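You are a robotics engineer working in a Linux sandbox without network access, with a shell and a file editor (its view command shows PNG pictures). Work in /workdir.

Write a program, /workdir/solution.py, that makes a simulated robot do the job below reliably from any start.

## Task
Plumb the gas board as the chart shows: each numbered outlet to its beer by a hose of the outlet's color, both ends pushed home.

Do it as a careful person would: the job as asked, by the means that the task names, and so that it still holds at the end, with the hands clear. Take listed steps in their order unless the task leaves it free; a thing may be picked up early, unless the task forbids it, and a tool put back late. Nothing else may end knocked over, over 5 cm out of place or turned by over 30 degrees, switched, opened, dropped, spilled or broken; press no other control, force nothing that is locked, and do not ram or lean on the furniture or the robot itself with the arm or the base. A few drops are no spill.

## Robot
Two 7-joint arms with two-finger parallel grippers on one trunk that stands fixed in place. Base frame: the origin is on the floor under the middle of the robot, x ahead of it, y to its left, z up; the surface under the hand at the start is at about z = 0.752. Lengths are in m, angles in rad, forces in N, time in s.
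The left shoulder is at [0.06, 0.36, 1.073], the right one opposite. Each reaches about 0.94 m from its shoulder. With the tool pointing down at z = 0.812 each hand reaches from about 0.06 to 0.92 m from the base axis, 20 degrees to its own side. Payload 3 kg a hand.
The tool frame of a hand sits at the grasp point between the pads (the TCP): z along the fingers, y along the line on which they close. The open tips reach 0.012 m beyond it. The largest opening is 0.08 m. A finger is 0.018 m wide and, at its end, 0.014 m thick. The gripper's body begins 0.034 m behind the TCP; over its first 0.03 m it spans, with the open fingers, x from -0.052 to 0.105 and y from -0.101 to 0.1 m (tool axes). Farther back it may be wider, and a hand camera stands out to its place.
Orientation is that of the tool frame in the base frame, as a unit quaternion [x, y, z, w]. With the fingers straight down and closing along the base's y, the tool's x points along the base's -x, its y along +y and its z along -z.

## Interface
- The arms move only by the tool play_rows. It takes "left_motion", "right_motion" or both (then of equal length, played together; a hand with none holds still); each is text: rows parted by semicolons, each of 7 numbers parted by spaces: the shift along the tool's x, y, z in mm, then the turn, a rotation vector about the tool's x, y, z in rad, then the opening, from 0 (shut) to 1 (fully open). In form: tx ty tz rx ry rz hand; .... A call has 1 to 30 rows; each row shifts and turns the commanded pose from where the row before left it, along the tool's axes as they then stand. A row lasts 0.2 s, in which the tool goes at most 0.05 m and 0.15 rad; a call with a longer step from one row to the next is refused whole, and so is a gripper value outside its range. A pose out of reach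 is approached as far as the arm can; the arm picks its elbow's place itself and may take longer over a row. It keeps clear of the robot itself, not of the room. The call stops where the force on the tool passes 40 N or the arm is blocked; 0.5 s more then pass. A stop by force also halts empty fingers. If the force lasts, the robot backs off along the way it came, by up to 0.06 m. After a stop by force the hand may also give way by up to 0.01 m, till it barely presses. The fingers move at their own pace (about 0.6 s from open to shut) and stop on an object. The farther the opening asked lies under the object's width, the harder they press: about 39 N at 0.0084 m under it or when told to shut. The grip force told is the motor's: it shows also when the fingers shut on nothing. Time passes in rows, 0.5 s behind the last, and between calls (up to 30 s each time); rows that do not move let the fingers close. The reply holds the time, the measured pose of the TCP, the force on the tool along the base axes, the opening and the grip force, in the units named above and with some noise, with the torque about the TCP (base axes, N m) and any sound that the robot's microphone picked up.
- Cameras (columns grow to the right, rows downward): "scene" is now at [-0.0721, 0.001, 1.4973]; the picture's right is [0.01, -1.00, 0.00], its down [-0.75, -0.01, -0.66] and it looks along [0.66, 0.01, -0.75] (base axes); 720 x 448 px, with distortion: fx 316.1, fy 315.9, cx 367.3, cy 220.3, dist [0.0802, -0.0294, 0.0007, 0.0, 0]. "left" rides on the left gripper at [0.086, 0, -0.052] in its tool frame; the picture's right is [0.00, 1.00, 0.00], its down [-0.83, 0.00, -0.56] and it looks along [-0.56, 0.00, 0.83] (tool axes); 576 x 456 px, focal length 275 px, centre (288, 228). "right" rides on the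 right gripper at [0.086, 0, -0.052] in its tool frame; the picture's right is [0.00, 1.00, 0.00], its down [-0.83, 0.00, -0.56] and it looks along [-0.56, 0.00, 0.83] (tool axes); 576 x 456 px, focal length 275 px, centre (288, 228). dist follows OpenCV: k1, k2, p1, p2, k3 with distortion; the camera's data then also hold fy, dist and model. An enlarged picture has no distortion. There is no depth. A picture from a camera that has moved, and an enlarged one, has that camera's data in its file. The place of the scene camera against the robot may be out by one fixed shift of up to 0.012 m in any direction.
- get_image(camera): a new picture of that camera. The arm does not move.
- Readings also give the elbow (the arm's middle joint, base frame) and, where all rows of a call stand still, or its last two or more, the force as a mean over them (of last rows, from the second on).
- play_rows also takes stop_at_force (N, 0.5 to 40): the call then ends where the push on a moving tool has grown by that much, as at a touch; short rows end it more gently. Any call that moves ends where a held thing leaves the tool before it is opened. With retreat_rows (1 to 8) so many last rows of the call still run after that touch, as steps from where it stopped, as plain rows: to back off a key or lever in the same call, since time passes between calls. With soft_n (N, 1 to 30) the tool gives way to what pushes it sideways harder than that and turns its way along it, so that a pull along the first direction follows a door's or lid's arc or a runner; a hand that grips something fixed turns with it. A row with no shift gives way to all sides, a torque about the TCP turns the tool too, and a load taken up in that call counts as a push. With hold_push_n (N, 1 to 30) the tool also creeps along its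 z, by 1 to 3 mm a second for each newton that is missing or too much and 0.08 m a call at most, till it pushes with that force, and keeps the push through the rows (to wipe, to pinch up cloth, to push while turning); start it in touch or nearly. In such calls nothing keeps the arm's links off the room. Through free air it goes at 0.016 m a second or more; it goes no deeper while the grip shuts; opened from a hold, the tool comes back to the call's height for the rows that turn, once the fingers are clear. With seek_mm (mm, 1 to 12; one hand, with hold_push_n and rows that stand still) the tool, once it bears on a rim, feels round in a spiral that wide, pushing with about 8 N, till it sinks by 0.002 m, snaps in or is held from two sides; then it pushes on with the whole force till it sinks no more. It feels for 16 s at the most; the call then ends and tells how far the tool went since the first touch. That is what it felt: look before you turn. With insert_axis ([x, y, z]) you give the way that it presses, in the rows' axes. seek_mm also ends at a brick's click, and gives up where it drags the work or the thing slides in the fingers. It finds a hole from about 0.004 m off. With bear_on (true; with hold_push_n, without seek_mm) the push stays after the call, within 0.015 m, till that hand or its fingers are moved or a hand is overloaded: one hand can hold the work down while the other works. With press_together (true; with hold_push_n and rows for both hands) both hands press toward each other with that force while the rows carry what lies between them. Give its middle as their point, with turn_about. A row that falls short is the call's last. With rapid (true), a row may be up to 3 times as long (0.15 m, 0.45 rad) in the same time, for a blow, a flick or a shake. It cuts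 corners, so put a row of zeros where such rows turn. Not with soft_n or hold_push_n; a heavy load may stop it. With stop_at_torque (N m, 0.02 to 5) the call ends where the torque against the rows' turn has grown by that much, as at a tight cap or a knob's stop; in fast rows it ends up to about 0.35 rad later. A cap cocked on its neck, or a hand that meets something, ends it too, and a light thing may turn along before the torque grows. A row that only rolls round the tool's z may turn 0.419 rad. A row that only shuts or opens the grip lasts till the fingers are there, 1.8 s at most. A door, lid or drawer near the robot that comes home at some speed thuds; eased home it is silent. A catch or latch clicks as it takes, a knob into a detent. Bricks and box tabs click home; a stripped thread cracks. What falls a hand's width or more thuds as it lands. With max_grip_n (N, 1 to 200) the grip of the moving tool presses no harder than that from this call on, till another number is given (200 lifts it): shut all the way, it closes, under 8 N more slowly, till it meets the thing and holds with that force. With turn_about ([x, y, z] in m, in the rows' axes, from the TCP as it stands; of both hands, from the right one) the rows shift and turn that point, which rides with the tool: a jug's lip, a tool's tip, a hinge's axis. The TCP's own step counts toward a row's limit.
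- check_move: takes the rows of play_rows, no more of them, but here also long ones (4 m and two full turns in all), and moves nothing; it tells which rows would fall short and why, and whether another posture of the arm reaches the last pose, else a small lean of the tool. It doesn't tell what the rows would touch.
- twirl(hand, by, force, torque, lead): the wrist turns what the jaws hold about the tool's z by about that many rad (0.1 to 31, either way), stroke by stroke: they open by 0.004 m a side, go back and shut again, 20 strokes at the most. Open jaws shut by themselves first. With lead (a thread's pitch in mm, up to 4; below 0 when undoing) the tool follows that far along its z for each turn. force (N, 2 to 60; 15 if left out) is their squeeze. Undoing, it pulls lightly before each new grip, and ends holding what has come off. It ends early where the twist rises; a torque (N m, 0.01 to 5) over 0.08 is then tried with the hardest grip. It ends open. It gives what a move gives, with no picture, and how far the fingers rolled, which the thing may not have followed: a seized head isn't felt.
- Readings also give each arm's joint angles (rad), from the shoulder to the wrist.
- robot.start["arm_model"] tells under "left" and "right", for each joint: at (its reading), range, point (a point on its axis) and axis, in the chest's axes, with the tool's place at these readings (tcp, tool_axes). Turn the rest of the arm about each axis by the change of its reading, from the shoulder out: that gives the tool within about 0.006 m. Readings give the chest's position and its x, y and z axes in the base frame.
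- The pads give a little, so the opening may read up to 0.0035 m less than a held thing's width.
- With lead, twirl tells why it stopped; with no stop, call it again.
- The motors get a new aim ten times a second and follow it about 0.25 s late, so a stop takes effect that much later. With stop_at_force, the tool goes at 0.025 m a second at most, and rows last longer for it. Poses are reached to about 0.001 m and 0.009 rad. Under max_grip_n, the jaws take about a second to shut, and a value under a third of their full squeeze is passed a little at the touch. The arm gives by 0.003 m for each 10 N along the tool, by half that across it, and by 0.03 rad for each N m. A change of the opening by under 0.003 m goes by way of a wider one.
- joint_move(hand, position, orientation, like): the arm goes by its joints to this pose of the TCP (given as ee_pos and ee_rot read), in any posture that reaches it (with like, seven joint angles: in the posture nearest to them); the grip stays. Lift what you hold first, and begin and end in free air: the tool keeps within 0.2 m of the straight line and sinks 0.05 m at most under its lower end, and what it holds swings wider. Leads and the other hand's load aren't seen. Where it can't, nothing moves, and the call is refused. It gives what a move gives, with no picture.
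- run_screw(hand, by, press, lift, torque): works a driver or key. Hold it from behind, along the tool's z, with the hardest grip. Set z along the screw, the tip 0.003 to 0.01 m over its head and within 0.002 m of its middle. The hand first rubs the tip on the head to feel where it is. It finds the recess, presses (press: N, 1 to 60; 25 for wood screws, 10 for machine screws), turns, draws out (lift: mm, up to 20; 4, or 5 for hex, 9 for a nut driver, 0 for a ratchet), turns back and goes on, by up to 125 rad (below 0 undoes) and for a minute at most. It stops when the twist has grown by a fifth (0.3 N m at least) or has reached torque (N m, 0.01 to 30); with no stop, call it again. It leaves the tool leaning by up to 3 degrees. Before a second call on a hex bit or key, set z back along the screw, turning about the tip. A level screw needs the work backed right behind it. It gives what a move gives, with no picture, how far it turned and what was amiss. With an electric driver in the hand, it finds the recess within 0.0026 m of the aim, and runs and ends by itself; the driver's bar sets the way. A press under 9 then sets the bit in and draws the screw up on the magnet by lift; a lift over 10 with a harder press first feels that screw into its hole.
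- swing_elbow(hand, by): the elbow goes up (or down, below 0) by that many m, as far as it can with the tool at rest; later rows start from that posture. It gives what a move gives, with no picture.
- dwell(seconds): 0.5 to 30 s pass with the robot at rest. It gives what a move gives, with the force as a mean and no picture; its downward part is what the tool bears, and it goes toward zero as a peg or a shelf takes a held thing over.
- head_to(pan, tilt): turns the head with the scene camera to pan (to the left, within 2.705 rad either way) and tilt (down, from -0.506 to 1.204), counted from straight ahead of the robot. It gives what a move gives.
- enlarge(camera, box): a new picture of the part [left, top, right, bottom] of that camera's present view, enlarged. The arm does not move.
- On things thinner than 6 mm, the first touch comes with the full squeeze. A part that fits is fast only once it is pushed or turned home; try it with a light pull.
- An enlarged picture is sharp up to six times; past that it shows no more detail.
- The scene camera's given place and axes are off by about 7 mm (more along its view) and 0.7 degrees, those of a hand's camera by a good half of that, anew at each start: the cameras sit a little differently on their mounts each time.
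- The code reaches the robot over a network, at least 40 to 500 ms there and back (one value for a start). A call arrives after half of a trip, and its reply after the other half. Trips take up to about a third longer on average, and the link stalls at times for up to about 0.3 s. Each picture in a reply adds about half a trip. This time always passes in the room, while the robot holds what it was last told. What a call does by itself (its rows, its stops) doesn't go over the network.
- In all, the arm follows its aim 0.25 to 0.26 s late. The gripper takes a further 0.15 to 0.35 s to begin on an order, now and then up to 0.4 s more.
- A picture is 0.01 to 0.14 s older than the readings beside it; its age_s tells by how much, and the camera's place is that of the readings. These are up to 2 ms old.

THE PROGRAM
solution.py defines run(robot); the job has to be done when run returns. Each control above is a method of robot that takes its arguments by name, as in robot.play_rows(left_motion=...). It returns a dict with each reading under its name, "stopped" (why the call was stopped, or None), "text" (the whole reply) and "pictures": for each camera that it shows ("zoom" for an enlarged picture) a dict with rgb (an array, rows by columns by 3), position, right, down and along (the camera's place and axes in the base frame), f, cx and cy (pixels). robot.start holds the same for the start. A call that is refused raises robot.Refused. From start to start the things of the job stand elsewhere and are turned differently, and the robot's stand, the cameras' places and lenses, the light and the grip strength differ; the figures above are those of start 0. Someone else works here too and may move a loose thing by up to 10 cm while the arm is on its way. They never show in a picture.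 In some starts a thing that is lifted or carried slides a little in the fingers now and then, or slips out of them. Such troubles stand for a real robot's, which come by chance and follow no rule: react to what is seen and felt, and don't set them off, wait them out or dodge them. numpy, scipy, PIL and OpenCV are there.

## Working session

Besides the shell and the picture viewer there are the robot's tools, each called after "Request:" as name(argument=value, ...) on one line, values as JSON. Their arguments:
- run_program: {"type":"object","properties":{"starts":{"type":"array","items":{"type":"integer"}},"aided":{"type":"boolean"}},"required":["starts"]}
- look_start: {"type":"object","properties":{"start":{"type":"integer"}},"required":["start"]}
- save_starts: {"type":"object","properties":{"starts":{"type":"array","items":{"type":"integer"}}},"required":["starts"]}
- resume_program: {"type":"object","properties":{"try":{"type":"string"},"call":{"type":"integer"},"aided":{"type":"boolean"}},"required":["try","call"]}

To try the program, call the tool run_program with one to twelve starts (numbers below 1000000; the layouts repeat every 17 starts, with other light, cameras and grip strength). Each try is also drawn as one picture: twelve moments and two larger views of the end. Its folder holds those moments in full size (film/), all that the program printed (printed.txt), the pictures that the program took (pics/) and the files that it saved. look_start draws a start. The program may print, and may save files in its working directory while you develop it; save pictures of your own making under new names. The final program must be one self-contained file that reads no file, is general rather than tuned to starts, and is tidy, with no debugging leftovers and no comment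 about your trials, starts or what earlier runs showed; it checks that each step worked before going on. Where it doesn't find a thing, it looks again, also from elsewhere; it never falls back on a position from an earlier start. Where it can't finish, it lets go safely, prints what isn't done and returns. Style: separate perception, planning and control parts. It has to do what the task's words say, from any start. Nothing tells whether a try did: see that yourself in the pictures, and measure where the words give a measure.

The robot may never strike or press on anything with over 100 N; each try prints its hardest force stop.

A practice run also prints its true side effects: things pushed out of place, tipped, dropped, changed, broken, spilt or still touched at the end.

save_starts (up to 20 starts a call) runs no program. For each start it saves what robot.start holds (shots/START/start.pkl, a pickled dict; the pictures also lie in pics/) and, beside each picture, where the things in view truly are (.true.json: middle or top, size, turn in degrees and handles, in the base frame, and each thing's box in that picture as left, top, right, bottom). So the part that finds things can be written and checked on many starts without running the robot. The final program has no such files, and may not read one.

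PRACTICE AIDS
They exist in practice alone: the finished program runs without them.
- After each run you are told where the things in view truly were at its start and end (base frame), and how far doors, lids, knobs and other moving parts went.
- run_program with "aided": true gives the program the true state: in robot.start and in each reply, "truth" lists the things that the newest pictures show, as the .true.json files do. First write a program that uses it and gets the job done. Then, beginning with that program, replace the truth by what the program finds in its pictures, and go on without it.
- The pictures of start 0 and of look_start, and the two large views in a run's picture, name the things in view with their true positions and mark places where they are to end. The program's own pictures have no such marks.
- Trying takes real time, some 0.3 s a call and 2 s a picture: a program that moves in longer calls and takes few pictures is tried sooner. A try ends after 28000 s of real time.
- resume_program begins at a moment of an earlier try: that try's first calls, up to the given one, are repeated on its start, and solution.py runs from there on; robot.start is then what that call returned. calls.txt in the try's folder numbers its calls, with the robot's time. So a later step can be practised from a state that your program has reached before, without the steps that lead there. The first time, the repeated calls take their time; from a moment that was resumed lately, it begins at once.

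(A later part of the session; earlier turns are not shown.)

```bash
cd /workdir && cat dev/p4_plug.py dev/p4_q_hose.py
```

```text
# ----------------------------------------------------------------------------------------------
# Perception: plugs
# ----------------------------------------------------------------------------------------------

PLUG_SEEN = 0.68                     # the least score of a plug in plain view
HEX_CORNERS, HEX_FACES = (turn(np.outer(np.radians(np.arange(first, 360, 60)), ALONG))[:, :, 1]
                          for first in (0, 30))


@dataclass
class Plug:
    pose: Pose
    colour: str
    score: float


def part_maps(rgb, colour):
    """How much each pixel looks like hose of this colour, like a plug's body and like brass."""
    r, g, b = np.moveaxis(rgb.astype(np.float32), -1, 0) + 10
    top = np.maximum(r, b)
    tint = abs(r - b) / top
    body = np.max([ramp(top, 45, 28), ramp(tint, 0.42, 0.22) * ramp(top, 170, 100),
                   ramp(tint, 0.2, 0.1) * ramp(top, 210, 150)], 0)
    brass = ramp((g - b) / g, 0.35, 0.65) * ramp(g / r, 0.62, 0.72) * ramp(r, 32, 55)
    return np.dstack([hose_colours(rgb)[colour], body, brass])


def soften(image):
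    return cv2.blur(cv2.blur(image, (3, 3)), (3, 3))


def edge_map(rgb):
    """The colour gradient's tensor (xx, xy, yy), with dark parts weighted up."""
    dy, dx = np.gradient(soften(4 * np.sqrt(rgb.astype(np.float32) + 4)), axis=(0, 1))
    return np.dstack([np.einsum("ijk,ijk->ij", a, b) for a, b in ((dx, dx), (dx, dy), (dy, dy))])


class PlugSights:
    """Many poses of a plug as one view sees them. Vectors are in each plug's own frame."""

    def __init__(self, view, centres, axes):
        self.view, self.centres, self.axes = view, centres, axes
        self.sight = unit(np.einsum("nji,nj->ni", axes, view.pose.p - centres))
        self.toward = unit(self.sight * [0, 1, 1])
        self.side = np.cross(ALONG, self.toward)
        self.ahead = np.cross(self.sight, self.side)
        # The nearest points where the body is seen to meet the boot and the stem.
        surface = BODY_FLAT / (self.toward @ HEX_FACES.T).max(1, keepdims=True)
        from_front = self.sight[:, :1] > 0
        self.heel = np.where(from_front, surface, BOOT_RADIUS) * self.toward - BODY_HALF * ALONG
        self.neck = np.where(from_front, STEM_RADIUS, surface) * self.toward + BODY_HALF * ALONG

    def pixels(self, points):
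        return self.view.project(points @ self.axes.transpose(0, 2, 1) + self.centres[:, None])

    def edges(self):
        """The plug's edges (pose, edge, end, xyz) and how plainly each shows."""
        shown = ramp(self.sight @ HEX_FACES.T, 0.02, 0.15)
        front, back = (ramp(sign * self.sight[:, :1], 0.05, 0.2) for sign in (1, -1))
        ring, half = BODY_RADIUS * HEX_CORNERS, BODY_HALF * ALONG
        rim = np.stack([ring, np.roll(ring, -1, 0)], 1)
        body = np.concatenate([np.stack([ring - half, ring + half], 1), rim + half, rim - half])
        weights = [a + b - 1.4 * a * b for a, b in
                   ((shown, np.roll(shown, 1, 1)), (shown, front), (shown, back))]
        shoulder = (TIP_X - 0.002) * ALONG
        end = TIP_X * ALONG - TIP_FLAT * np.sign(self.sight[:, :1]) * self.toward
        base = half + np.clip(-self.sight[:, :1], 0, 1) * 0.01 * ALONG
        stem = [(end - 0.0015 * self.side, end + 0.0015 * self.side)]
        stem += [(base + out * self.side, shoulder + out * self.side)
                 for out in (STEM_RADIUS, -STEM_RADIUS)]
        stem = np.moveaxis(np.array(stem), 2, 0)
        return (np.concatenate([np.broadcast_to(body, (len(stem), *body.shape)), stem], 1),
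                np.concatenate(weights + [np.tile([4.0, 1.5, 1.5], (len(stem), 1))], 1))

    def edge_score(self, edge_image):
        edges, weights = self.edges()
        ends = self.pixels(edges.reshape(len(edges), -1, 3)).reshape(len(edges), -1, 2, 2)
        way = ends[:, :, 1] - ends[:, :, 0]
        tx, ty = np.moveaxis(unit(way), -1, 0)
        contrast = 0
        for t in (0.17, 0.5, 0.83):
            xx, xy, yy = np.moveaxis(values_at(edge_image, ends[:, :, 0] + t * way), -1, 0)
            across = np.sqrt(abs(xx * ty * ty - 2 * xy * tx * ty + yy * tx * tx))
            along = np.sqrt(abs(xx + yy - across ** 2))
            contrast = contrast + (across - along) / (across + along + 2.5) / 3
        weights = weights * np.linalg.norm(way, axis=-1)
        return (contrast * weights).sum(1) / weights.sum(1)

    def spots(self, maps, origins, aheads, sides):
        """The three part maps, averaged over spots at these offsets from the origins."""
        points = [origin + a * self.ahead + s * self.side
                  for origin in origins for a in aheads for s in sides]
        return values_at(maps, self.pixels(np.stack(points, 1))).mean(1).T

    def part_score(self, maps):
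        """Near 1 where boot, body and stem each show their colour, and nothing beside them does."""
        middle = [self.heel * (1 - t) + self.neck * t for t in (0.15, 0.5, 0.85)]
        boot = self.spots(maps, [self.heel], (-0.002, -0.005), (-0.0015, 0.0015))[0]
        hose, body, _ = self.spots(maps, middle, (0,), (-0.004, 0, 0.004))
        stem = self.spots(maps, [self.neck], (0.003, 0.008), (-0.002, 0.002))
        found = np.array([boot, body - hose, stem[2] - stem[0] - stem[1]])
        beside = (self.spots(maps, middle[1:2], (-0.005, 0.005), (-0.0125, 0.0125))[1]
                  + self.spots(maps, [self.heel], (-0.005,), (-0.008, 0.008))[0])
        return 0.2 * (found.sum(0) + found[:2].min(0) + 1 - beside)

    def rise(self, maps, origin, way):
        """By how much each part map is higher so far ahead of the origin than so far behind it."""
        ahead, behind = (self.spots(maps, [origin], (x,), (-0.0012, 0.0012)) for x in (way, -way))
        return ahead - behind

    def junction_score(self, maps, step):
        """How sharply the body's colour gives way to the boot's and to the stem's."""
        boot, stem = self.rise(maps, self.heel, -2 * step), self.rise(maps, self.neck, 2 * step)
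        return (boot[0] + stem[2]) / 2


def fit_plug(views, colour, start, spread, steps=(0.0008, 0.0004)):
    """The plug's pose near a start that best matches the views, searched from coarse to fine.

    The rows of spread are the shifts (base axes) and turns (the plug's own) to be tried.
    """
    mean, scatter = np.zeros(len(spread)), np.eye(len(spread))

    def poses(amounts):
        change = amounts @ spread
        return start.p + change[:, :3], start.R @ turn(change[:, 3:])

    def scores(amounts):
        for part, maps, edge_image in parts:
            sights = PlugSights(part, *poses(amounts))
            yield (sights.edge_score(edge_image) + 0.5 * sights.part_score(maps)
                   + 0.2 * sights.junction_score(maps, step))

    def merit(amounts):
        return sum(scores(amounts)) / len(views) - 0.002 * (amounts ** 2).sum(1)

    counts = (900, 400, 300, 200, 200, 200, 200)
    for step in steps:
        reach = 0.036 + 2 * np.linalg.norm(scatter.T @ spread[:, :3])
        parts = [view.around(poses(mean[None])[0][0], reach, step) for view in views]
        parts = [(part, soften(part_maps(part.rgb, colour)), edge_map(part.rgb)) for part in parts]
        mean, scatter = climb(merit, mean, scatter, counts)
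        counts = (200,) * 8
    centres, axes = poses(mean[None])
    return Plug(Pose(centres[0], axes[0]), colour, float(min(scores(mean[None]))[0]))


def spread_of(shifts, roll, pitch, yaw):
    """For fit_plug: these shifts, and turns of about these sizes."""
    rows = [[*shift, 0, 0, 0] for shift in shifts] + list(np.diag([0, 0, 0, roll, pitch, yaw]))
    return np.array([row for row in rows if np.any(row)], float)


def distinct(plugs, least):
    """The plugs that score more than the least, best first, each of them once."""
    kept = []
    for plug in sorted(plugs, key=lambda plug: -plug.score):
        if plug.score > least and all(gap(plug.pose, better.pose)[0] > 0.012 for better in kept):
            kept.append(plug)
    return kept


def guess_plugs(view, plane, grid, colour):
    """Rough poses, best first, of plugs that seem to lie in a plane's grid."""
    maps = cv2.blur(part_maps(view.rgb, colour), (3, 3))
    points = plane.apply(grid.points(0.0))
    hose, body, _ = np.moveaxis(view.sample(points, maps), -1, 0)
    boots = points[(hose > 0.4) & (ndimage.maximum_filter(body, int(0.016 / grid.step)) > 0.5)]
    if not len(boots):
        return []
    axes = plane.R @ turn(np.outer(np.radians(np.arange(0, 360, 12)), UP))
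    centres = boots + 0.017 * axes[:, None, :, 0]
    scores = np.array([PlugSights(view, row, np.tile(R, (len(row), 1, 1))).part_score(maps)
                       for row, R in zip(centres, axes)])
    for back in (0.007, 0.014):
        scores += view.sample(boots - back * axes[:, None, :, 0], maps)[..., 0] / 8
    guesses = []
    while len(guesses) < 10 and scores.max() > 0.65:
        k, n = np.unravel_index(scores.argmax(), scores.shape)
        guesses.append(Pose(centres[k, n], axes[k]))
        scores[:, np.linalg.norm(boots - boots[n], axis=1) < 0.009] = 0
        scores[np.linalg.norm(centres - centres[k, n], axis=2) < 0.009] = 0
    return guesses


def hose_cells(views, colour, low, high):
    """The points in a box at which all views show hose of this colour; 8000 at the most."""
    grid = Grid(low, high, 0.003)
    cells = np.vstack([grid.points(z) for z in np.arange(low[2], high[2], grid.step)])
    shown = [view.sample(cells, cv2.blur(hose_colours(view.rgb)[colour], (3, 3))) for view in views]
    cells = cells[np.min(shown, 0) > 0.25]
    return cells[::len(cells) // 8000 + 1]


def all_round(rises):
    """Frames' axes whose x points every way, within this range of angles above the level."""
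    return np.array([turn(UP * heading) @ turn(-ACROSS * rise) for rise in np.arange(*rises, 0.22)
                     for heading in np.arange(0, 2 * np.pi, 0.22 / np.cos(rise))])


def seek_plugs(views, colour, low, high, rises, known=()):
    """The plugs in a box that views from different places agree on, but for those at known places.

    rises is the range of the angle by which they may point above the level.
    """
    maps = [cv2.blur(part_maps(view.rgb, colour), (3, 3)) for view in views]
    for view, image in zip(views, maps):     # wood may look like brass, but is wider than a stem
        width = int(4 * STEM_RADIUS * view.f / view.pose.local((low + high) / 2)[2])
        image[..., 2] -= 0.6 * ndimage.grey_opening(image[..., 2], width)

    def agreed(points):
        return np.min([view.sample(points, image) for view, image in zip(views, maps)], 0)

    boots, axes = hose_cells(views, colour, low, high), all_round(rises)
    if not len(boots):
        return []
    bodies, stems = (boots[:, None] + reach * axes[:, :, 0] for reach in (0.016, 0.035))
    likely = agreed(stems)[..., 2] + agreed(bodies) @ [-2, 0.5, -1]
    for place in known:
        likely[np.linalg.norm(bodies - place, axis=-1) < 0.014] = -9
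    n, k = np.unravel_index(np.argsort(-likely, None)[:5000], likely.shape)
    centres, axes = bodies[n, k], axes[k]
    sights = [PlugSights(view, centres, axes) for view in views]
    scores = np.mean([sight.part_score(image) + sight.edge_score(edge_map(sight.view.rgb))
                      for sight, image in zip(sights, maps)], 0)
    plugs = []
    while len(plugs) < 7 and scores.max() > 0.4:
        best = scores.argmax()
        spread = spread_of(np.eye(3) * 0.003, 0.4, 0.15, 0.15)
        plugs.append(fit_plug(views, colour, Pose(centres[best], axes[best]), spread))
        taken = 0.018 if plugs[-1].score > PLUG_SEEN else 0.007
        scores[np.linalg.norm(centres - centres[best], axis=1) < taken] = 0
    return [plug for plug in distinct(plugs, 0.55)
            if all(np.linalg.norm(plug.pose.p - place) > 0.012 for place in known)]


# ----------------------------------------------------------------------------------------------
# Perception: hoses that lie, hang, are held or are plugged in
# ----------------------------------------------------------------------------------------------

PLUG_OUTLINE = np.vstack([corners((-0.008, 0, 0.008), (-0.007, 0.007), (0,)),
                          corners((0.018, TIP_X), (0,), (0,))])


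@dataclass
class Spot:
    """A place where a lying hose may be taken; the pose's x runs along it."""
    pose: Pose
    colour: str
    on_plug: bool
    uncovered: bool                  # the hose shows unbroken from one plug to the other
    from_end: float = 0.0

    @property
    def opening(self):
        """How wide the fingers come down round it."""
        return 0.030 if self.on_plug else 0.018


def reach_to_end(pose, plugs):
    """About how far a place on a hose is from its nearer end; half its length if none is seen."""
    return min([0.15] + [gap(pose, plug.pose)[0] for plug in plugs])


def straight_stretches(points):
    """Poses along the thin, straight parts of a level cloud of points."""
    tree, poses = cKDTree(points), []
    for seed in points[::6]:
        near = points[tree.query_ball_point(seed, 0.012)]
        middle = near.mean(0)
        if len(near) > 20 and all(np.linalg.norm(middle - pose.p) > 0.008 for pose in poses):
            spreads, ways = np.linalg.eigh(np.cov(near[:, :2].T))
            if spreads[0] < 0.003 ** 2 and spreads[1] > 0.0055 ** 2:
                poses.append(Pose(middle, turn(UP * heading_of(ways[:, 1]))))
    return poses


def survey(view, floor, low, high):
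    """The spots on hoses that lie on a part of a level floor, and points on all that lies there."""
    spots, litter = [], [np.zeros((0, 3))]
    grid = Grid(low, high, 0.0015)
    points = floor.apply(grid.points(TUBE_RADIUS))
    lying = spread_of(np.eye(3)[:2] * 0.003, 0.1, 0, 0.2)
    for colour, strength in hose_colours(view.sample(points)).items():
        guesses = guess_plugs(view, floor.shifted(UP * BODY_FLAT), Grid(low, high, 0.002), colour)
        plugs = [fit_plug([view], colour, guess, lying, (0.0007,)) for guess in guesses]
        plugs = distinct(plugs, 0.6)
        litter += [plug.pose.apply(PLUG_OUTLINE) for plug in plugs]
        pieces, count = ndimage.label(ndimage.binary_dilation(strength > 0.4), np.ones((3, 3)))
        for piece in (points[(pieces == k + 1) & (strength > 0.4)] for k in range(count)):
            if len(piece) < 25:
                continue
            litter.append(piece)
            ends = [plug for plug in plugs
                    if np.linalg.norm(piece - plug.pose.apply([-0.02, 0, 0]), axis=1).min() < 0.012]
            spots += [Spot(plug.pose, colour, True, len(ends) == 2)
                      for plug in ends if plug.score > PLUG_SEEN]
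            if len(piece) > (100 if ends else 400):
                spots += [Spot(pose, colour, False, len(ends) == 2, reach_to_end(pose, ends))
                          for pose in straight_stretches(piece)]
    return spots, np.vstack(litter)


def tube_gauge(views, colour, near):
    """A function that tells, view by view, how deep points seem to lie in hose of this colour:
    0 outside it, and 1 in the middle of a tube that is as far off as the given point."""
    depths = []
    for view in views:
        hose = (hose_colours(view.rgb)[colour] > 0.4).astype(np.uint8)
        radius = TUBE_RADIUS * view.f / view.pose.local(near)[2]
        depths.append(np.minimum(cv2.distanceTransform(hose, cv2.DIST_L2, 3) / radius, 1.3))
    return lambda points: np.array([view.sample(points, each) for view, each in zip(views, depths)])


def spots_behind(views, plug):
    """The spots along the hose behind a plug, as far as the views agree on its course."""
    gauge = tube_gauge(views, plug.colour, plug.pose.p)
    bends = corners((0,), *[np.linspace(-0.5, 0.5, 11)] * 2)
    pose, spots, step = plug.pose.nudged(-ALONG * 0.02, UP * np.pi), [], 0.007
    for from_end in np.arange(0.02 + step, 0.15, step):
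        ways = (pose.R @ turn(bends))[..., 0]
        inside = gauge(pose.p + ways[:, None] * step * np.array([[0.5], [1], [1.5]])).mean((0, 2))
        best = np.argmax(inside - 0.4 * (bends ** 2).sum(1))
        if inside[best] < 0.55:
            break
        pose = frame_along(pose.p + step * ways[best], ways[best], UP)
        spots.append(Spot(pose, plug.colour, False, True, from_end))
    return spots


def new_stretches(views, earlier, colour, cells):
    """Poses along the hose that runs through these cells where an earlier view shows none."""
    gauge, old = (tube_gauge(each, colour, cells.mean(0)) for each in (views, [earlier]))
    new = old(cells[:, None] + 0.005 * corners(*[(-1, 0, 1)] * 3)).max((0, 2)) == 0
    axes, poses = all_round((0, 0.7)), []
    scores = new[:, None] * np.mean([gauge(cells[:, None] + x * axes[:, :, 0]).min(0)
                                     for x in np.linspace(-0.014, 0.014, 7)], 0)
    while scores.max() > 0.5:
        n, k = np.unravel_index(scores.argmax(), scores.shape)
        poses.append(Pose(cells[n], axes[k]))
        scores[np.linalg.norm(cells - cells[n], axis=1) < 0.009] = 0
    return poses


def survey_in_depth(views, earlier, low, high, seated):
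    """As survey, but at any height in a box, for the hoses that aren't plugged in. These are known
    by a plug that isn't at one of the seated poses, or by not being there in an earlier view."""
    spots, litter = [], [pose.apply(PLUG_OUTLINE) for pose in seated]
    for colour in COLOURS:
        cells = hose_cells(views, colour, low, high)
        if not len(cells):
            continue
        litter.append(cells[tube_gauge(views, colour, cells.mean(0))(cells[None]).min(0)[0] > 0.3])
        plugs = seek_plugs(views, colour, low, high, (-0.9, 0.7), [pose.p for pose in seated])
        for plug in plugs:
            litter.append(plug.pose.apply(PLUG_OUTLINE))
            if plug.score > PLUG_SEEN - 0.05:
                spots += [Spot(plug.pose, colour, True, True), *spots_behind(views, plug)]
        spots += [Spot(pose, colour, False, False, reach_to_end(pose, plugs))
                  for pose in new_stretches(views, earlier, colour, cells)]
    return spots, np.vstack(litter)


def fit_tube(views, colour, start):
    """A stretch of hose near a start as the views show it, or None."""
    gauge, x = tube_gauge(views, colour, start.p), np.linspace(-0.01, 0.01, 5)

    def score(tries):
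        side, up, yaw = tries.T[..., None]
        points = start.apply(np.stack(np.broadcast_arrays(x, side + yaw * x, up), -1))
        return gauge(points).mean((0, 2)) - (up[:, 0] / 0.03) ** 2

    best = climb(score, np.zeros(3), np.diag([0.004, 0.003, 0.15]), (300,) * 6)[0]
    return start.nudged([0, *best[:2]], UP * best[2]) if score(best[None])[0] > 0.6 else None


def refit_spot(views, spot):
    """A spot's pose by close views, or None if the hose isn't there."""
    if not spot.on_plug:
        return fit_tube(views, spot.colour, spot.pose)
    plug = fit_plug(views, spot.colour, spot.pose, spread_of(np.eye(3) * 0.003, 0.3, 0.1, 0.1))
    return plug.pose if plug.score > PLUG_SEEN - 0.08 else None


def hanging_plug(views, colour, near):
    """The lowest plug that hangs about a point, or None."""
    low, high = near - [0.13, 0.11, 0.08], near + [0.13, 0.11, 0.12]
    plugs = seek_plugs(views, colour, low, high, (-1.45, -0.3))
    return max(plugs, key=lambda plug: plug.score - 5 * plug.pose.p[2], default=None)


def centred(held):
    """A plug's pose in the tool frame as the jaws leave it: midway between them and along them."""
    flat = np.array([1.0, 0.0, 1.0])
    return frame_along(held.p * flat, unit(held.R[:, 0] * flat), -UP)


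def held_plug(view, tool, colour, expected):
    """The pose of the plug between the fingers, in the tool frame; None if none shows there.

    One view says little about the depth, so that is kept close to what was expected.
    """
    start = tool @ expected
    sight, between = unit(start.p - view.pose.p), tool.R[:, 1]

    def fit(shift, depth, pitch):
        shifts = [np.cross(sight, between) * shift, sight * depth, between * 0.001]
        return fit_plug([view], colour, start, spread_of(shifts, 0.4, pitch, 0.01),
                        (0.0006, 0.0003, 0.0002))

    stayed, slid = fit(0.001, 0.0003, 0.04), fit(0.005, 0.0008, 0.2)
    plug = slid if slid.score > stayed.score + 0.04 else stayed
    return centred(tool.inverse() @ plug.pose) if plug.score > 0.5 else None


def standing_out(view, colour, home):
    """How far a plug stands out from its home in a socket, by its boot; infinite if none shows."""
    offsets = np.arange(-0.003, SOCKET_DEPTH, 0.0005)
    part = view.around(home.p, 0.05, 0.0004)
    sights = PlugSights(part, home.apply(np.outer(offsets, -ALONG)),
                        np.tile(home.R, (len(offsets), 1, 1)))
    maps = soften(part_maps(part.rgb, colour))
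    sharpness = np.mean([sights.rise(maps, sights.heel, -way)[0] for way in (0.0008, 0.0025)], 0)
    return offsets[sharpness.argmax()] if sharpness.max() > 0.3 else np.inf
```

```bash
cd /workdir && cat dev/p5_arm.py dev/p6_plan.py dev/p7_ctl.py
```

```text
# ----------------------------------------------------------------------------------------------
# Planning: the arms' postures
# ----------------------------------------------------------------------------------------------

class Arm:
    """One arm's kinematics, for many postures (rows of joint angles) at once."""

    def __init__(self, start, hand):
        model = start["arm_model"][hand]
        chest = Pose(np.array(start["chest position"]), np.array(start["chest axes"]).T)
        self.side = SIDE[HANDS.index(hand)]
        self.known = np.array(model["at"])
        self.low, self.high = np.array(model["range"]).T
        self.points, self.axes = chest.apply(model["point"]), unit(model["axis"]) @ chest.R.T
        self.tool = chest @ Pose(np.array(model["tcp"]), np.array(model["tool_axes"]).T)

    def place(self, q):
        """The joints' places, the tool's places and axes, and the Jacobians."""
        turns = turn(((q - self.known)[..., None] * self.axes).reshape(-1, 3)).reshape(-1, 7, 3, 3)
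        p, R = np.zeros((len(q), 3)), np.tile(np.eye(3), (len(q), 1, 1))
        joints, axes = np.zeros((2, len(q), 7, 3))
        for k, (point, axis) in enumerate(zip(self.points, self.axes)):
            joints[:, k], axes[:, k] = p + R @ point, R @ axis
            R = R @ turns[:, k]
            p = joints[:, k] - R @ point
        p = p + R @ self.tool.p
        twists = np.concatenate([np.cross(axes, p[:, None] - joints), axes], 2)
        return joints, p, R @ self.tool.R, twists.transpose(0, 2, 1)

    def steer(self, q, goal, steps):
        """Go toward a pose by the least joint motion, as the arm does; also the miss left."""
        for _ in range(steps):
            _, p, R, J = self.place(q)
            turns = Rotation.from_matrix(goal.R @ R.transpose(0, 2, 1)).as_rotvec()
            miss = np.hstack([goal.p - p, turns])
            Jt = J.transpose(0, 2, 1)
            change = (Jt @ np.linalg.solve(J @ Jt + 1e-4 * np.eye(6), miss[..., None]))[..., 0]
            change /= np.maximum(1, abs(change).max(1, keepdims=True) / 0.4)
            q = np.clip(q + change, self.low, self.high)
        return q, np.linalg.norm(miss * [1, 1, 1, 0.2, 0.2, 0.2], axis=1)

    def ease(self, q):
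        """About 1 for a free posture; 0 at a joint's end, a singularity, or with a link astray."""
        joints, _, _, J = self.place(q)
        elbow, wrist = joints[:, 3], joints[:, 4]
        return np.min([np.minimum(q - self.low, self.high - q).min(1) / 0.4,
                       (np.linalg.svd(J, compute_uv=False)[:, -1] - 0.02) / 0.08,
                       (elbow[:, 2] - 1.05) / 0.1, (wrist[:, 2] - 0.89) / 0.05,
                       (self.side * elbow[:, 1] - 0.12) / 0.1, (elbow[:, 0] + 0.15) / 0.1], 0)

    def follow(self, q, poses):
        """The least ease on the way through the poses from each posture, and where each ends."""
        least = self.ease(q)
        for pose in glide([poses])[0]:
            q, miss = self.steer(q, pose, 3)
            least = np.minimum(least, np.where(miss < 0.003, self.ease(q), -1))
        return least, q

    def best_posture(self, poses, now):
        """The posture at the first pose from which the rest goes easiest, and that ease."""
        seeds = np.random.default_rng(0).uniform([-1, -1, -1, 1, -2, 0.3, self.low[6]],
                                                 [1.5, 1, 1, 2.6, 2, 2, self.high[6]], (48, 7))
        q, miss = self.steer(np.vstack([now, seeds]), poses[0], 25)
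        q = q[(miss < 0.001) & (self.ease(q) > 0)]
        if not len(q):
            return now, -1.0
        least = self.follow(q, poses)[0]
        best = np.argmax(np.minimum(least, 1) - 0.04 * np.linalg.norm(q - now, axis=1))
        return q[best], least[best]


# ----------------------------------------------------------------------------------------------
# Planning: grasps and ways
# ----------------------------------------------------------------------------------------------

PARKED = {hand: tool_down([0.36, side * 0.55, 1.05], 0) for hand, side in zip(HANDS, SIDE)}
PARKED_POSTURE = (-0.2, -0.63, -0.3, 2.7, -0.2, 1.06, -0.37)     # keeps the head's view free
IDEAL_HOLD = frame_along(ALONG * 0.002, ALONG, -UP)              # the plug in the tool frame


def other(hand):
    return HANDS[1 - HANDS.index(hand)]


def side_of(hand):
    return SIDE[HANDS.index(hand)]


def looking_at(target, distance, heading, pitch=0.0, roll=0.0):
    """The tool pose from which the hand camera has the target in the middle of its picture."""
    tool = tool_down(np.zeros(3), heading, pitch, roll)
    return tool.shifted(target - (tool @ CAMERA).apply(UP * distance))


def label_outlooks(board, side, farther):
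    """Tool poses from which a hand's camera sees the labels from unlike directions."""
    return [looking_at(board.apply([0, side * y, BAR_TOP]), distance + farther,
                       side * heading, pitch, side * roll)
            for y, distance, heading, pitch, roll in ((0.15, 0.20, 0.96, 0.14, 0),
                                                      (0.12, 0.26, -1.22, 0.26, 0),
                                                      (0.15, 0.20, -1.4, 0.09, -0.44))]


def carrying(frames, held):
    """The tool poses that bring a plug so held (in the tool frame) to these frames."""
    return [frame @ held.inverse() for frame in frames]


def lean_of(held):
    """How far the hand leans back over the tube when a plug so held lies level."""
    return np.arcsin(held.R[2, 0])


def fit_for_pushing(held):
    """Whether a plug so held (in the tool frame) can be pushed home with the hand clear."""
    return (held is not None and -0.0035 < held.p[0] < 0.009 and -0.008 < held.p[2] < 0.0135
            and np.radians(-10) < lean_of(held) < np.radians(30))


def on_the_pads(held):
    """Whether a plug is fit for pushing, and not so deep in the jaws that it may slide out."""
    return fit_for_pushing(held) and held.p[2] > -0.004


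@dataclass
class Grasp:
    spot: Spot
    hand: str
    heading: float                   # of the tool against the spot
    pitch: float
    roll: float

    def tool(self, place):
        """The tool's pose for the spot at this place: the tips just clear of what it lies on."""
        tool = tool_down([-0.002, 0, 0], self.heading, self.pitch, self.roll)
        outer = self.spot.opening / 2 + FINGER_THICKNESS
        tips = abs(tool.R[2]) @ [FINGER_HALF_WIDTH, outer, FINGER_TIP]
        rise = tips + (0.0015 - BODY_FLAT if self.spot.on_plug else 0.0003 - TUBE_RADIUS)
        return frame_along(place.p, place.R[:, 0], UP) @ tool.shifted(UP * rise)


class Planner:
    """Chooses the hands' poses, given the board, the chart and the arms."""

    def __init__(self, arms, board, chart):
        self.arms, self.board, self.chart = arms, board, chart
        self.table = board.shifted(-UP * PLATE_THICKNESS)
        self.fixtures = [(board, box) for box in BOARD_PARTS.values()] + [(chart, CHART_PANEL)]

    def clearance(self, tool, opening):
        """The least distance between the hand and the fixtures; none or less where they meet."""
        (x0, x1), (y0, y1), (z0, z1) = PALM
        layers = (z1, z1 - 0.03, z1 - 0.08, z0)
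        points = [corners(np.linspace(x0, x1, 17), np.linspace(y0, y1, 21), layers)]
        for z, flare in ((FINGER_TIP - 0.002, 0), (0, 0), (-0.012, 0.002), (-0.024, 0.01)):
            across = np.linspace(-1, 1, 7) * (opening / 2 + FINGER_THICKNESS + flare)
            points.append(corners((-FINGER_HALF_WIDTH, FINGER_HALF_WIDTH), across, (z,)))
        points = tool.apply(np.vstack(points))
        return min(distance_to_box(frame.local(points), box).min() for frame, box in self.fixtures)

    @staticmethod
    def finger_room(spot, litter):
        """How far whatever else lies there is from the fingers' footprints; below 0 inside them."""
        in_reach = litter[litter[:, 2] > spot.pose.p[2] - 0.018]
        x, y, _ = abs(spot.pose.local(in_reach) + [0.002, 0, 0]).T
        beside = np.maximum(x - FINGER_HALF_WIDTH, y - spot.opening / 2 - FINGER_THICKNESS)
        own = y < (0.011 if spot.on_plug else 0.006 + 0.2 * x)
        return beside[~own].min(initial=0.02)

    def picking_way(self, grasp):
        """High above, two places to look from, the grasp, and up till the hose hangs free."""
        tool = grasp.tool(grasp.spot.pose)
        high = Pose(np.array([min(tool.p[0], 0.68), tool.p[1], self.table.p[2] + 0.35]), tool.R)
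        across, inward = tool.R[:, 1], self.board.p - 0.3 * ALONG - tool.p
        aside = tool.shifted(UP * 0.11 + across * np.copysign(0.07, across @ inward))
        return [high, aside, tool.shifted(UP * 0.045), tool, tool.shifted(UP * 0.1), high]

    def choose_grasp(self, spots, litter, postures, failed):
        """The best grasp in reach: with room for the fingers, on an uncovered hose, on a plug."""
        rated = []
        for spot in spots:
            room = self.finger_room(spot, litter)
            tried = sum(np.linalg.norm(spot.pose.p - place) < 0.02 for place in failed)
            if tried > 2 or not (spot.on_plug or room > -0.007 and spot.from_end > 0.045):
                continue
            merit = (2 * spot.uncovered + 1.5 * spot.on_plug - 2 * tried - 8 * spot.from_end
                     + 100 * min(room, 0.008) - 5 * (room < 0.002) - spot.pose.p[0])
            rated += [(merit - 0.5 * abs(grasp.pitch - 0.2) - 6 * abs(grasp.roll), grasp)
                      for grasp in self.grasps_at(spot)]
        for _, grasp in sorted(rated, key=lambda pair: -pair[0]):
            way = self.picking_way(grasp)
            if (all(self.clearance(pose, grasp.spot.opening) > 0.002 for pose in way[3:0:-1])
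                    and self.arms[grasp.hand].best_posture(way, postures[grasp.hand])[1] > 0.25):
                return grasp
        return None

    def grasps_at(self, spot):
        """The ways to take a spot. A slight roll lets the palm pass over a bar."""
        y = self.board.local(spot.pose.p)[1]
        return [Grasp(spot, hand, heading, pitch, roll)
                for hand in HANDS if side_of(hand) * y > -0.19
                for heading in ((np.pi,) if spot.on_plug else (0, np.pi))
                for pitch in (0.2, 0.0, 0.38) for roll in (0.0, -0.06, 0.06)]

    def grounded(self, place, on_plug):
        """A spot's pose put level on the table or the plate, unless it is clearly above them.

        A tube is taken a little lower than it is seen, since it lifts off them near its plugs.
        """
        on_plate = distance_to_box(self.board.local(place.p)[:2], BOARD_PARTS["plate"][:2]) < 0.01
        floor = self.board if on_plate else self.table
        lowest = floor.p[2] + (BODY_FLAT if on_plug else TUBE_RADIUS)
        if place.p[2] > lowest + (0.0015 if on_plug else 0.007):
            return place
        return Pose(np.append(place.p[:2], lowest), turn(UP * heading_of(place.R[:, 0])))

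    def resting(self, hand, line):
        """Where a hand lets go of a hose that it can't plug in: low over the board."""
        return self.mouth(hand, line).nudged([-0.05, 0, 0.012]) @ IDEAL_HOLD.inverse()

    def shedding(self, hand):
        """The tool's pose over the board, tipped past the plumb line."""
        return tool_down(self.board.apply([-0.04, 0, 0.2]), heading_of(self.approach(hand)), 0.3)

    def showing(self, hand, twist):
        """The frame of a plug held up for the other hand, and about where the free one hangs."""
        place = np.array([0.55, side_of(hand) * 0.06, self.board.p[2] + 0.43])
        top = Pose(place, self.board.R @ turn(UP * (np.pi + twist)))
        return top, top.apply([-0.05, 0, -0.185])

    def approach(self, hand):
        """The direction in which a hand comes up to a hanging plug."""
        return -side_of(hand) * self.board.R[:, 1]

    def facing_way(self, hand, near):
        """Above and aside of a hanging plug, two places to look from, and at the plug."""
        way = self.approach(hand)
        tool = frame_along(near, -UP, way)
        looks = [tool.shifted(-0.16 * way + x * self.board.R[:, 0]) for x in (-0.045, 0.045)]
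        return [tool_down(near - 0.26 * way + 0.06 * UP, heading_of(way), -0.8), *looks, tool]

    def mouth(self, hand, line):
        """The frame of a line's plug with its tip at the mouth of the socket on a hand's side."""
        side, socket = side_of(hand), line.sockets[HANDS.index(hand)]
        return self.board.nudged([SOCKET_X[socket], side * (SOCKET_Y - TIP_X), SOCKET_Z],
                                 UP * side * np.pi / 2)

    def home(self, hand, line):
        return self.mouth(hand, line).nudged(ALONG * SOCKET_DEPTH)

    def pushing_ease(self, hand, tool):
        way = [tool.shifted(UP * 0.17), tool]
        return self.arms[hand].best_posture(way, np.array(PARKED_POSTURE))[1]

    def entry(self, hand, line, held):
        """The mouth's frame, rolled toward the robot as far as room and reach ask."""
        def rolled(roll):
            return self.mouth(hand, line).nudged(rotvec=-ALONG * side_of(hand) * roll)

        def merit(roll):
            tool = rolled(roll) @ held.inverse()
            room, ease = self.clearance(tool, 0.02), self.pushing_ease(hand, tool)
            return min(room / 0.008, ease / 0.7, 1) - 0.3 * roll

        return rolled(max((0, 0.09, 0.17, 0.25), key=merit))

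    def can_push(self, hand, line, held):
        """Whether a hold will do: the socket is in easy reach, or no new hold would be better."""
        def ease(hold):
            return self.pushing_ease(hand, self.entry(hand, line, hold) @ hold.inverse())

        if not fit_for_pushing(held):
            return False
        near_ideal = np.less(gap(held, IDEAL_HOLD), (0.005, 0.08)).all()
        return near_ideal or ease(held) > 0.25

    @staticmethod
    def hovering(entry):
        """The frames of a plug well above, and just above, its place in front of the mouth."""
        front = entry.nudged(-ALONG * 0.012)
        return [front.shifted(UP * height) for height in (0.185, 0.06, 0.025)]

    def waiting(self, hand, first_entry, first_hold):
        """The frames of the second plug while the first comes down: across from it, and leaning
        off by more than the first hand leans toward it."""
        side = side_of(hand)
        frame = Pose(first_entry.p, self.board.R).nudged(ACROSS * side * 0.2, UP * side * np.pi / 2)
        leaning = frame.nudged(rotvec=ACROSS * (0.24 + max(lean_of(first_hold), 0.2)))
        return [leaning.shifted(UP * height) for height in (0.185, 0.12, 0.105)]


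# ----------------------------------------------------------------------------------------------
# Control: arms, grippers and cameras
# ----------------------------------------------------------------------------------------------

def as_rows(poses, opening):
    """The rows that lead from the first pose through the others."""
    rows = [[*(1000 * a.local(b.p)), *turn_between(a, b), opening / WIDEST]
            for a, b in zip(poses, poses[1:])]
    return ";".join(" ".join(f"{v:.5f}" for v in row) for row in rows)


class Body:
    """The arms and cameras. Every move starts from the measured pose, so errors don't add up."""

    def __init__(self, robot):
        self.robot = robot
        self.reading = robot.start
        self.arms = {hand: Arm(robot.start, hand) for hand in HANDS}
        self.grip = dict.fromkeys(HANDS, WIDEST)
        self.tuning = {}             # by camera: its mount's error and its colour gains
        self.overview = None
        self.snaps = 0               # how often a latch was heard

    def call(self, control, **arguments):
        try:
            return getattr(self.robot, control)(**arguments)
        except self.robot.Refused as refusal:
            raise Setback(f"the robot refused {control}: {refusal}") from refusal

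    def pose(self, hand):
        return Pose(np.array(self.reading[hand + "_ee_pos"], float),
                    Rotation.from_quat(self.reading[hand + "_ee_rot"]).as_matrix())

    def posture(self, hand):
        return np.array(self.reading[hand + "_joint angles"], float)

    def opening(self, hand):
        return self.reading[hand + "_opening"]

    def force(self, hand):
        momentary = self.reading[hand + "_contact_force"]
        return np.array(self.reading.get(hand + "_mean force", momentary))

    def look(self, camera, box=None):
        if box is None:
            picture = self.call("get_image", camera=camera)["pictures"][camera]
        else:
            box = [int(v) for v in box]
            picture = self.call("enlarge", camera=camera, box=box)["pictures"]["zoom"]
        return View(picture, *self.tuning.get(camera, ()))

    def look_from(self, hand, pose, box=None):
        self.move({hand: [pose]}, rest=1)
        return self.look(hand, box)

    def turn_head(self, pan, tilt):
        self.reading = self.call("head_to", pan=pan, tilt=tilt)
        self.overview = self.look("scene")

    def look_closely(self, points):
        """The scene camera's picture, enlarged to hold the points."""
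        pixels = np.clip(self.overview.project(points), 0, self.overview.rgb.shape[1::-1])
        return self.look("scene", [*pixels.min(0), *pixels.max(0)])

    def play(self, paths, **options):
        """Run row poses, the first being where each hand is. True if all got to their last."""
        for first in range(0, max(map(len, paths.values())) - 1, 30):
            rows = {hand + "_motion": as_rows(path[first:first + 31], self.grip[hand])
                    for hand, path in paths.items()}
            self.reading = self.call("play_rows", **rows, **options)
            self.snaps += "snap" in str(self.reading.get("heard"))
            if self.reading["stopped"] or "out of reach" in self.reading["text"]:
                return False
        return True

    def try_move(self, goals, rest=0, stride=0.045, **options):
        """Take each hand through its list of poses, then rest for so many rows."""
        paths = glide([[self.pose(hand), *poses] for hand, poses in goals.items()], stride)
        return self.play({hand: [self.pose(hand), *path, *path[-1:] * rest]
                          for hand, path in zip(goals, paths)}, **options)

    def move(self, goals, **options):
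        if not self.try_move(goals, **options):
            raise Setback(f"a move of the {' and '.join(goals)} hand was cut short")

    def settle(self, hand, goal):
        """Go to a pose near by, to a fraction of a millimetre."""
        self.move({hand: [goal]})
        for _ in range(2):
            miss = goal.p - self.pose(hand).p
            if np.linalg.norm(miss) > 0.0007:
                self.step(hand, 0.6 * miss)

    def step(self, hand, shift, **options):
        return self.try_move({hand: [self.pose(hand).shifted(shift)]}, **options)

    def hold_still(self, hand, rows=1, **options):
        self.play({hand: [self.pose(hand)] * (rows + 1)}, **options)

    def wait(self, seconds):
        self.reading = self.call("dwell", seconds=seconds)

    def set_grip(self, hand, opening):
        self.grip[hand] = opening
        self.hold_still(hand)

    def swing(self, hand, goal, posture):
        """Go to a pose by the joints, through free air."""
        self.reading = self.call("joint_move", hand=hand, position=goal.p.tolist(),
                                 orientation=Rotation.from_matrix(goal.R).as_quat().tolist(),
                                 like=[float(q) for q in posture])
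        if self.reading["stopped"]:
            raise Setback(f"a swing of the {hand} arm was cut short")

    def set_out(self, hand, way):
        """Go to the first pose of a way, in a posture from which the rest of it is easy."""
        arm, now = self.arms[hand], self.posture(hand)
        posture, ease = arm.best_posture(way, now)
        if arm.follow(now[None], [self.pose(hand), *way])[0][0] > min(ease - 0.1, 0.7):
            self.move({hand: way[:1]})
        else:
            self.swing(hand, way[0], posture)

    def rise(self, hand, height):
        """Go up to a height, at first straight up and then drawing the hand in a little."""
        pose = self.pose(hand)
        rise = height - pose.p[2]
        if rise > 0.03:
            self.try_move({hand: [pose.shifted(UP * min(rise / 2, 0.06)),
                                  pose.shifted([min(0, 0.68 - pose.p[0]), 0, rise])]})

    def parked(self, hand):
        return gap(self.pose(hand), PARKED[hand])[0] < 0.02

    def back_off(self, hand):
        """Draw a hand back along its fingers, unless it is parked."""
        if not self.parked(hand):
            self.step(hand, -0.12 * self.pose(hand).R[:, 2])

    def park(self, hand):
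        self.rise(hand, 1.03)
        if not self.parked(hand) or abs(self.posture(hand) - PARKED_POSTURE).max() > 0.4:
            try:
                self.swing(hand, PARKED[hand], PARKED_POSTURE)
            except Setback:
                self.move({hand: [PARKED[hand]]})

    def relax(self, hand):
        """Give way until the hand bears next to nothing."""
        for _ in range(3):
            self.hold_still(hand, 2)
            if np.linalg.norm(self.force(hand)) < 3:
                break
            self.step(hand, self.force(hand) / 3500)

    def push_home(self, hand, axis, travel):
        """Push the held plug about so far along an axis. True if it is heard to latch and then
        stands a light pull; otherwise it is drawn back to where it was."""
        start, snaps = self.pose(hand).p, self.snaps

        def gone():
            return (self.pose(hand).p - start) @ axis

        self.step(hand, axis * (travel + 0.006), stride=0.002, stop_at_force=16)
        if self.snaps == snaps:
            self.hold_still(hand, 2, hold_push_n=25, seek_mm=4,
                            insert_axis=(axis @ self.pose(hand).R).tolist())
        for force in (22, 30):
            if self.snaps == snaps and gone() > travel - SOCKET_DEPTH / 2:
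                self.relax(hand)
                self.step(hand, axis * 0.018, stride=0.0015, stop_at_force=force)
        self.relax(hand)
        if self.snaps > snaps and self.stands_a_pull(hand, axis):
            self.step(hand, axis * 0.012, stride=0.003, rest=1)      # take up the latch's play
            self.step(hand, -axis * 0.008)
            return True
        self.draw_out(hand, axis, gone() + 0.004)
        return False

    def draw_out(self, hand, axis, travel):
        if not self.step(hand, -axis * travel, stride=0.002, stop_at_force=25):
            raise Setback("the plug sticks in its socket")

    def stands_a_pull(self, hand, axis):
        before, bearing = self.pose(hand).p, self.force(hand)
        self.step(hand, -axis * 0.003, rest=3)
        given, resisting = (before - self.pose(hand).p) @ axis, (self.force(hand) - bearing) @ axis
        return given < 0.0015 and resisting > 2
```

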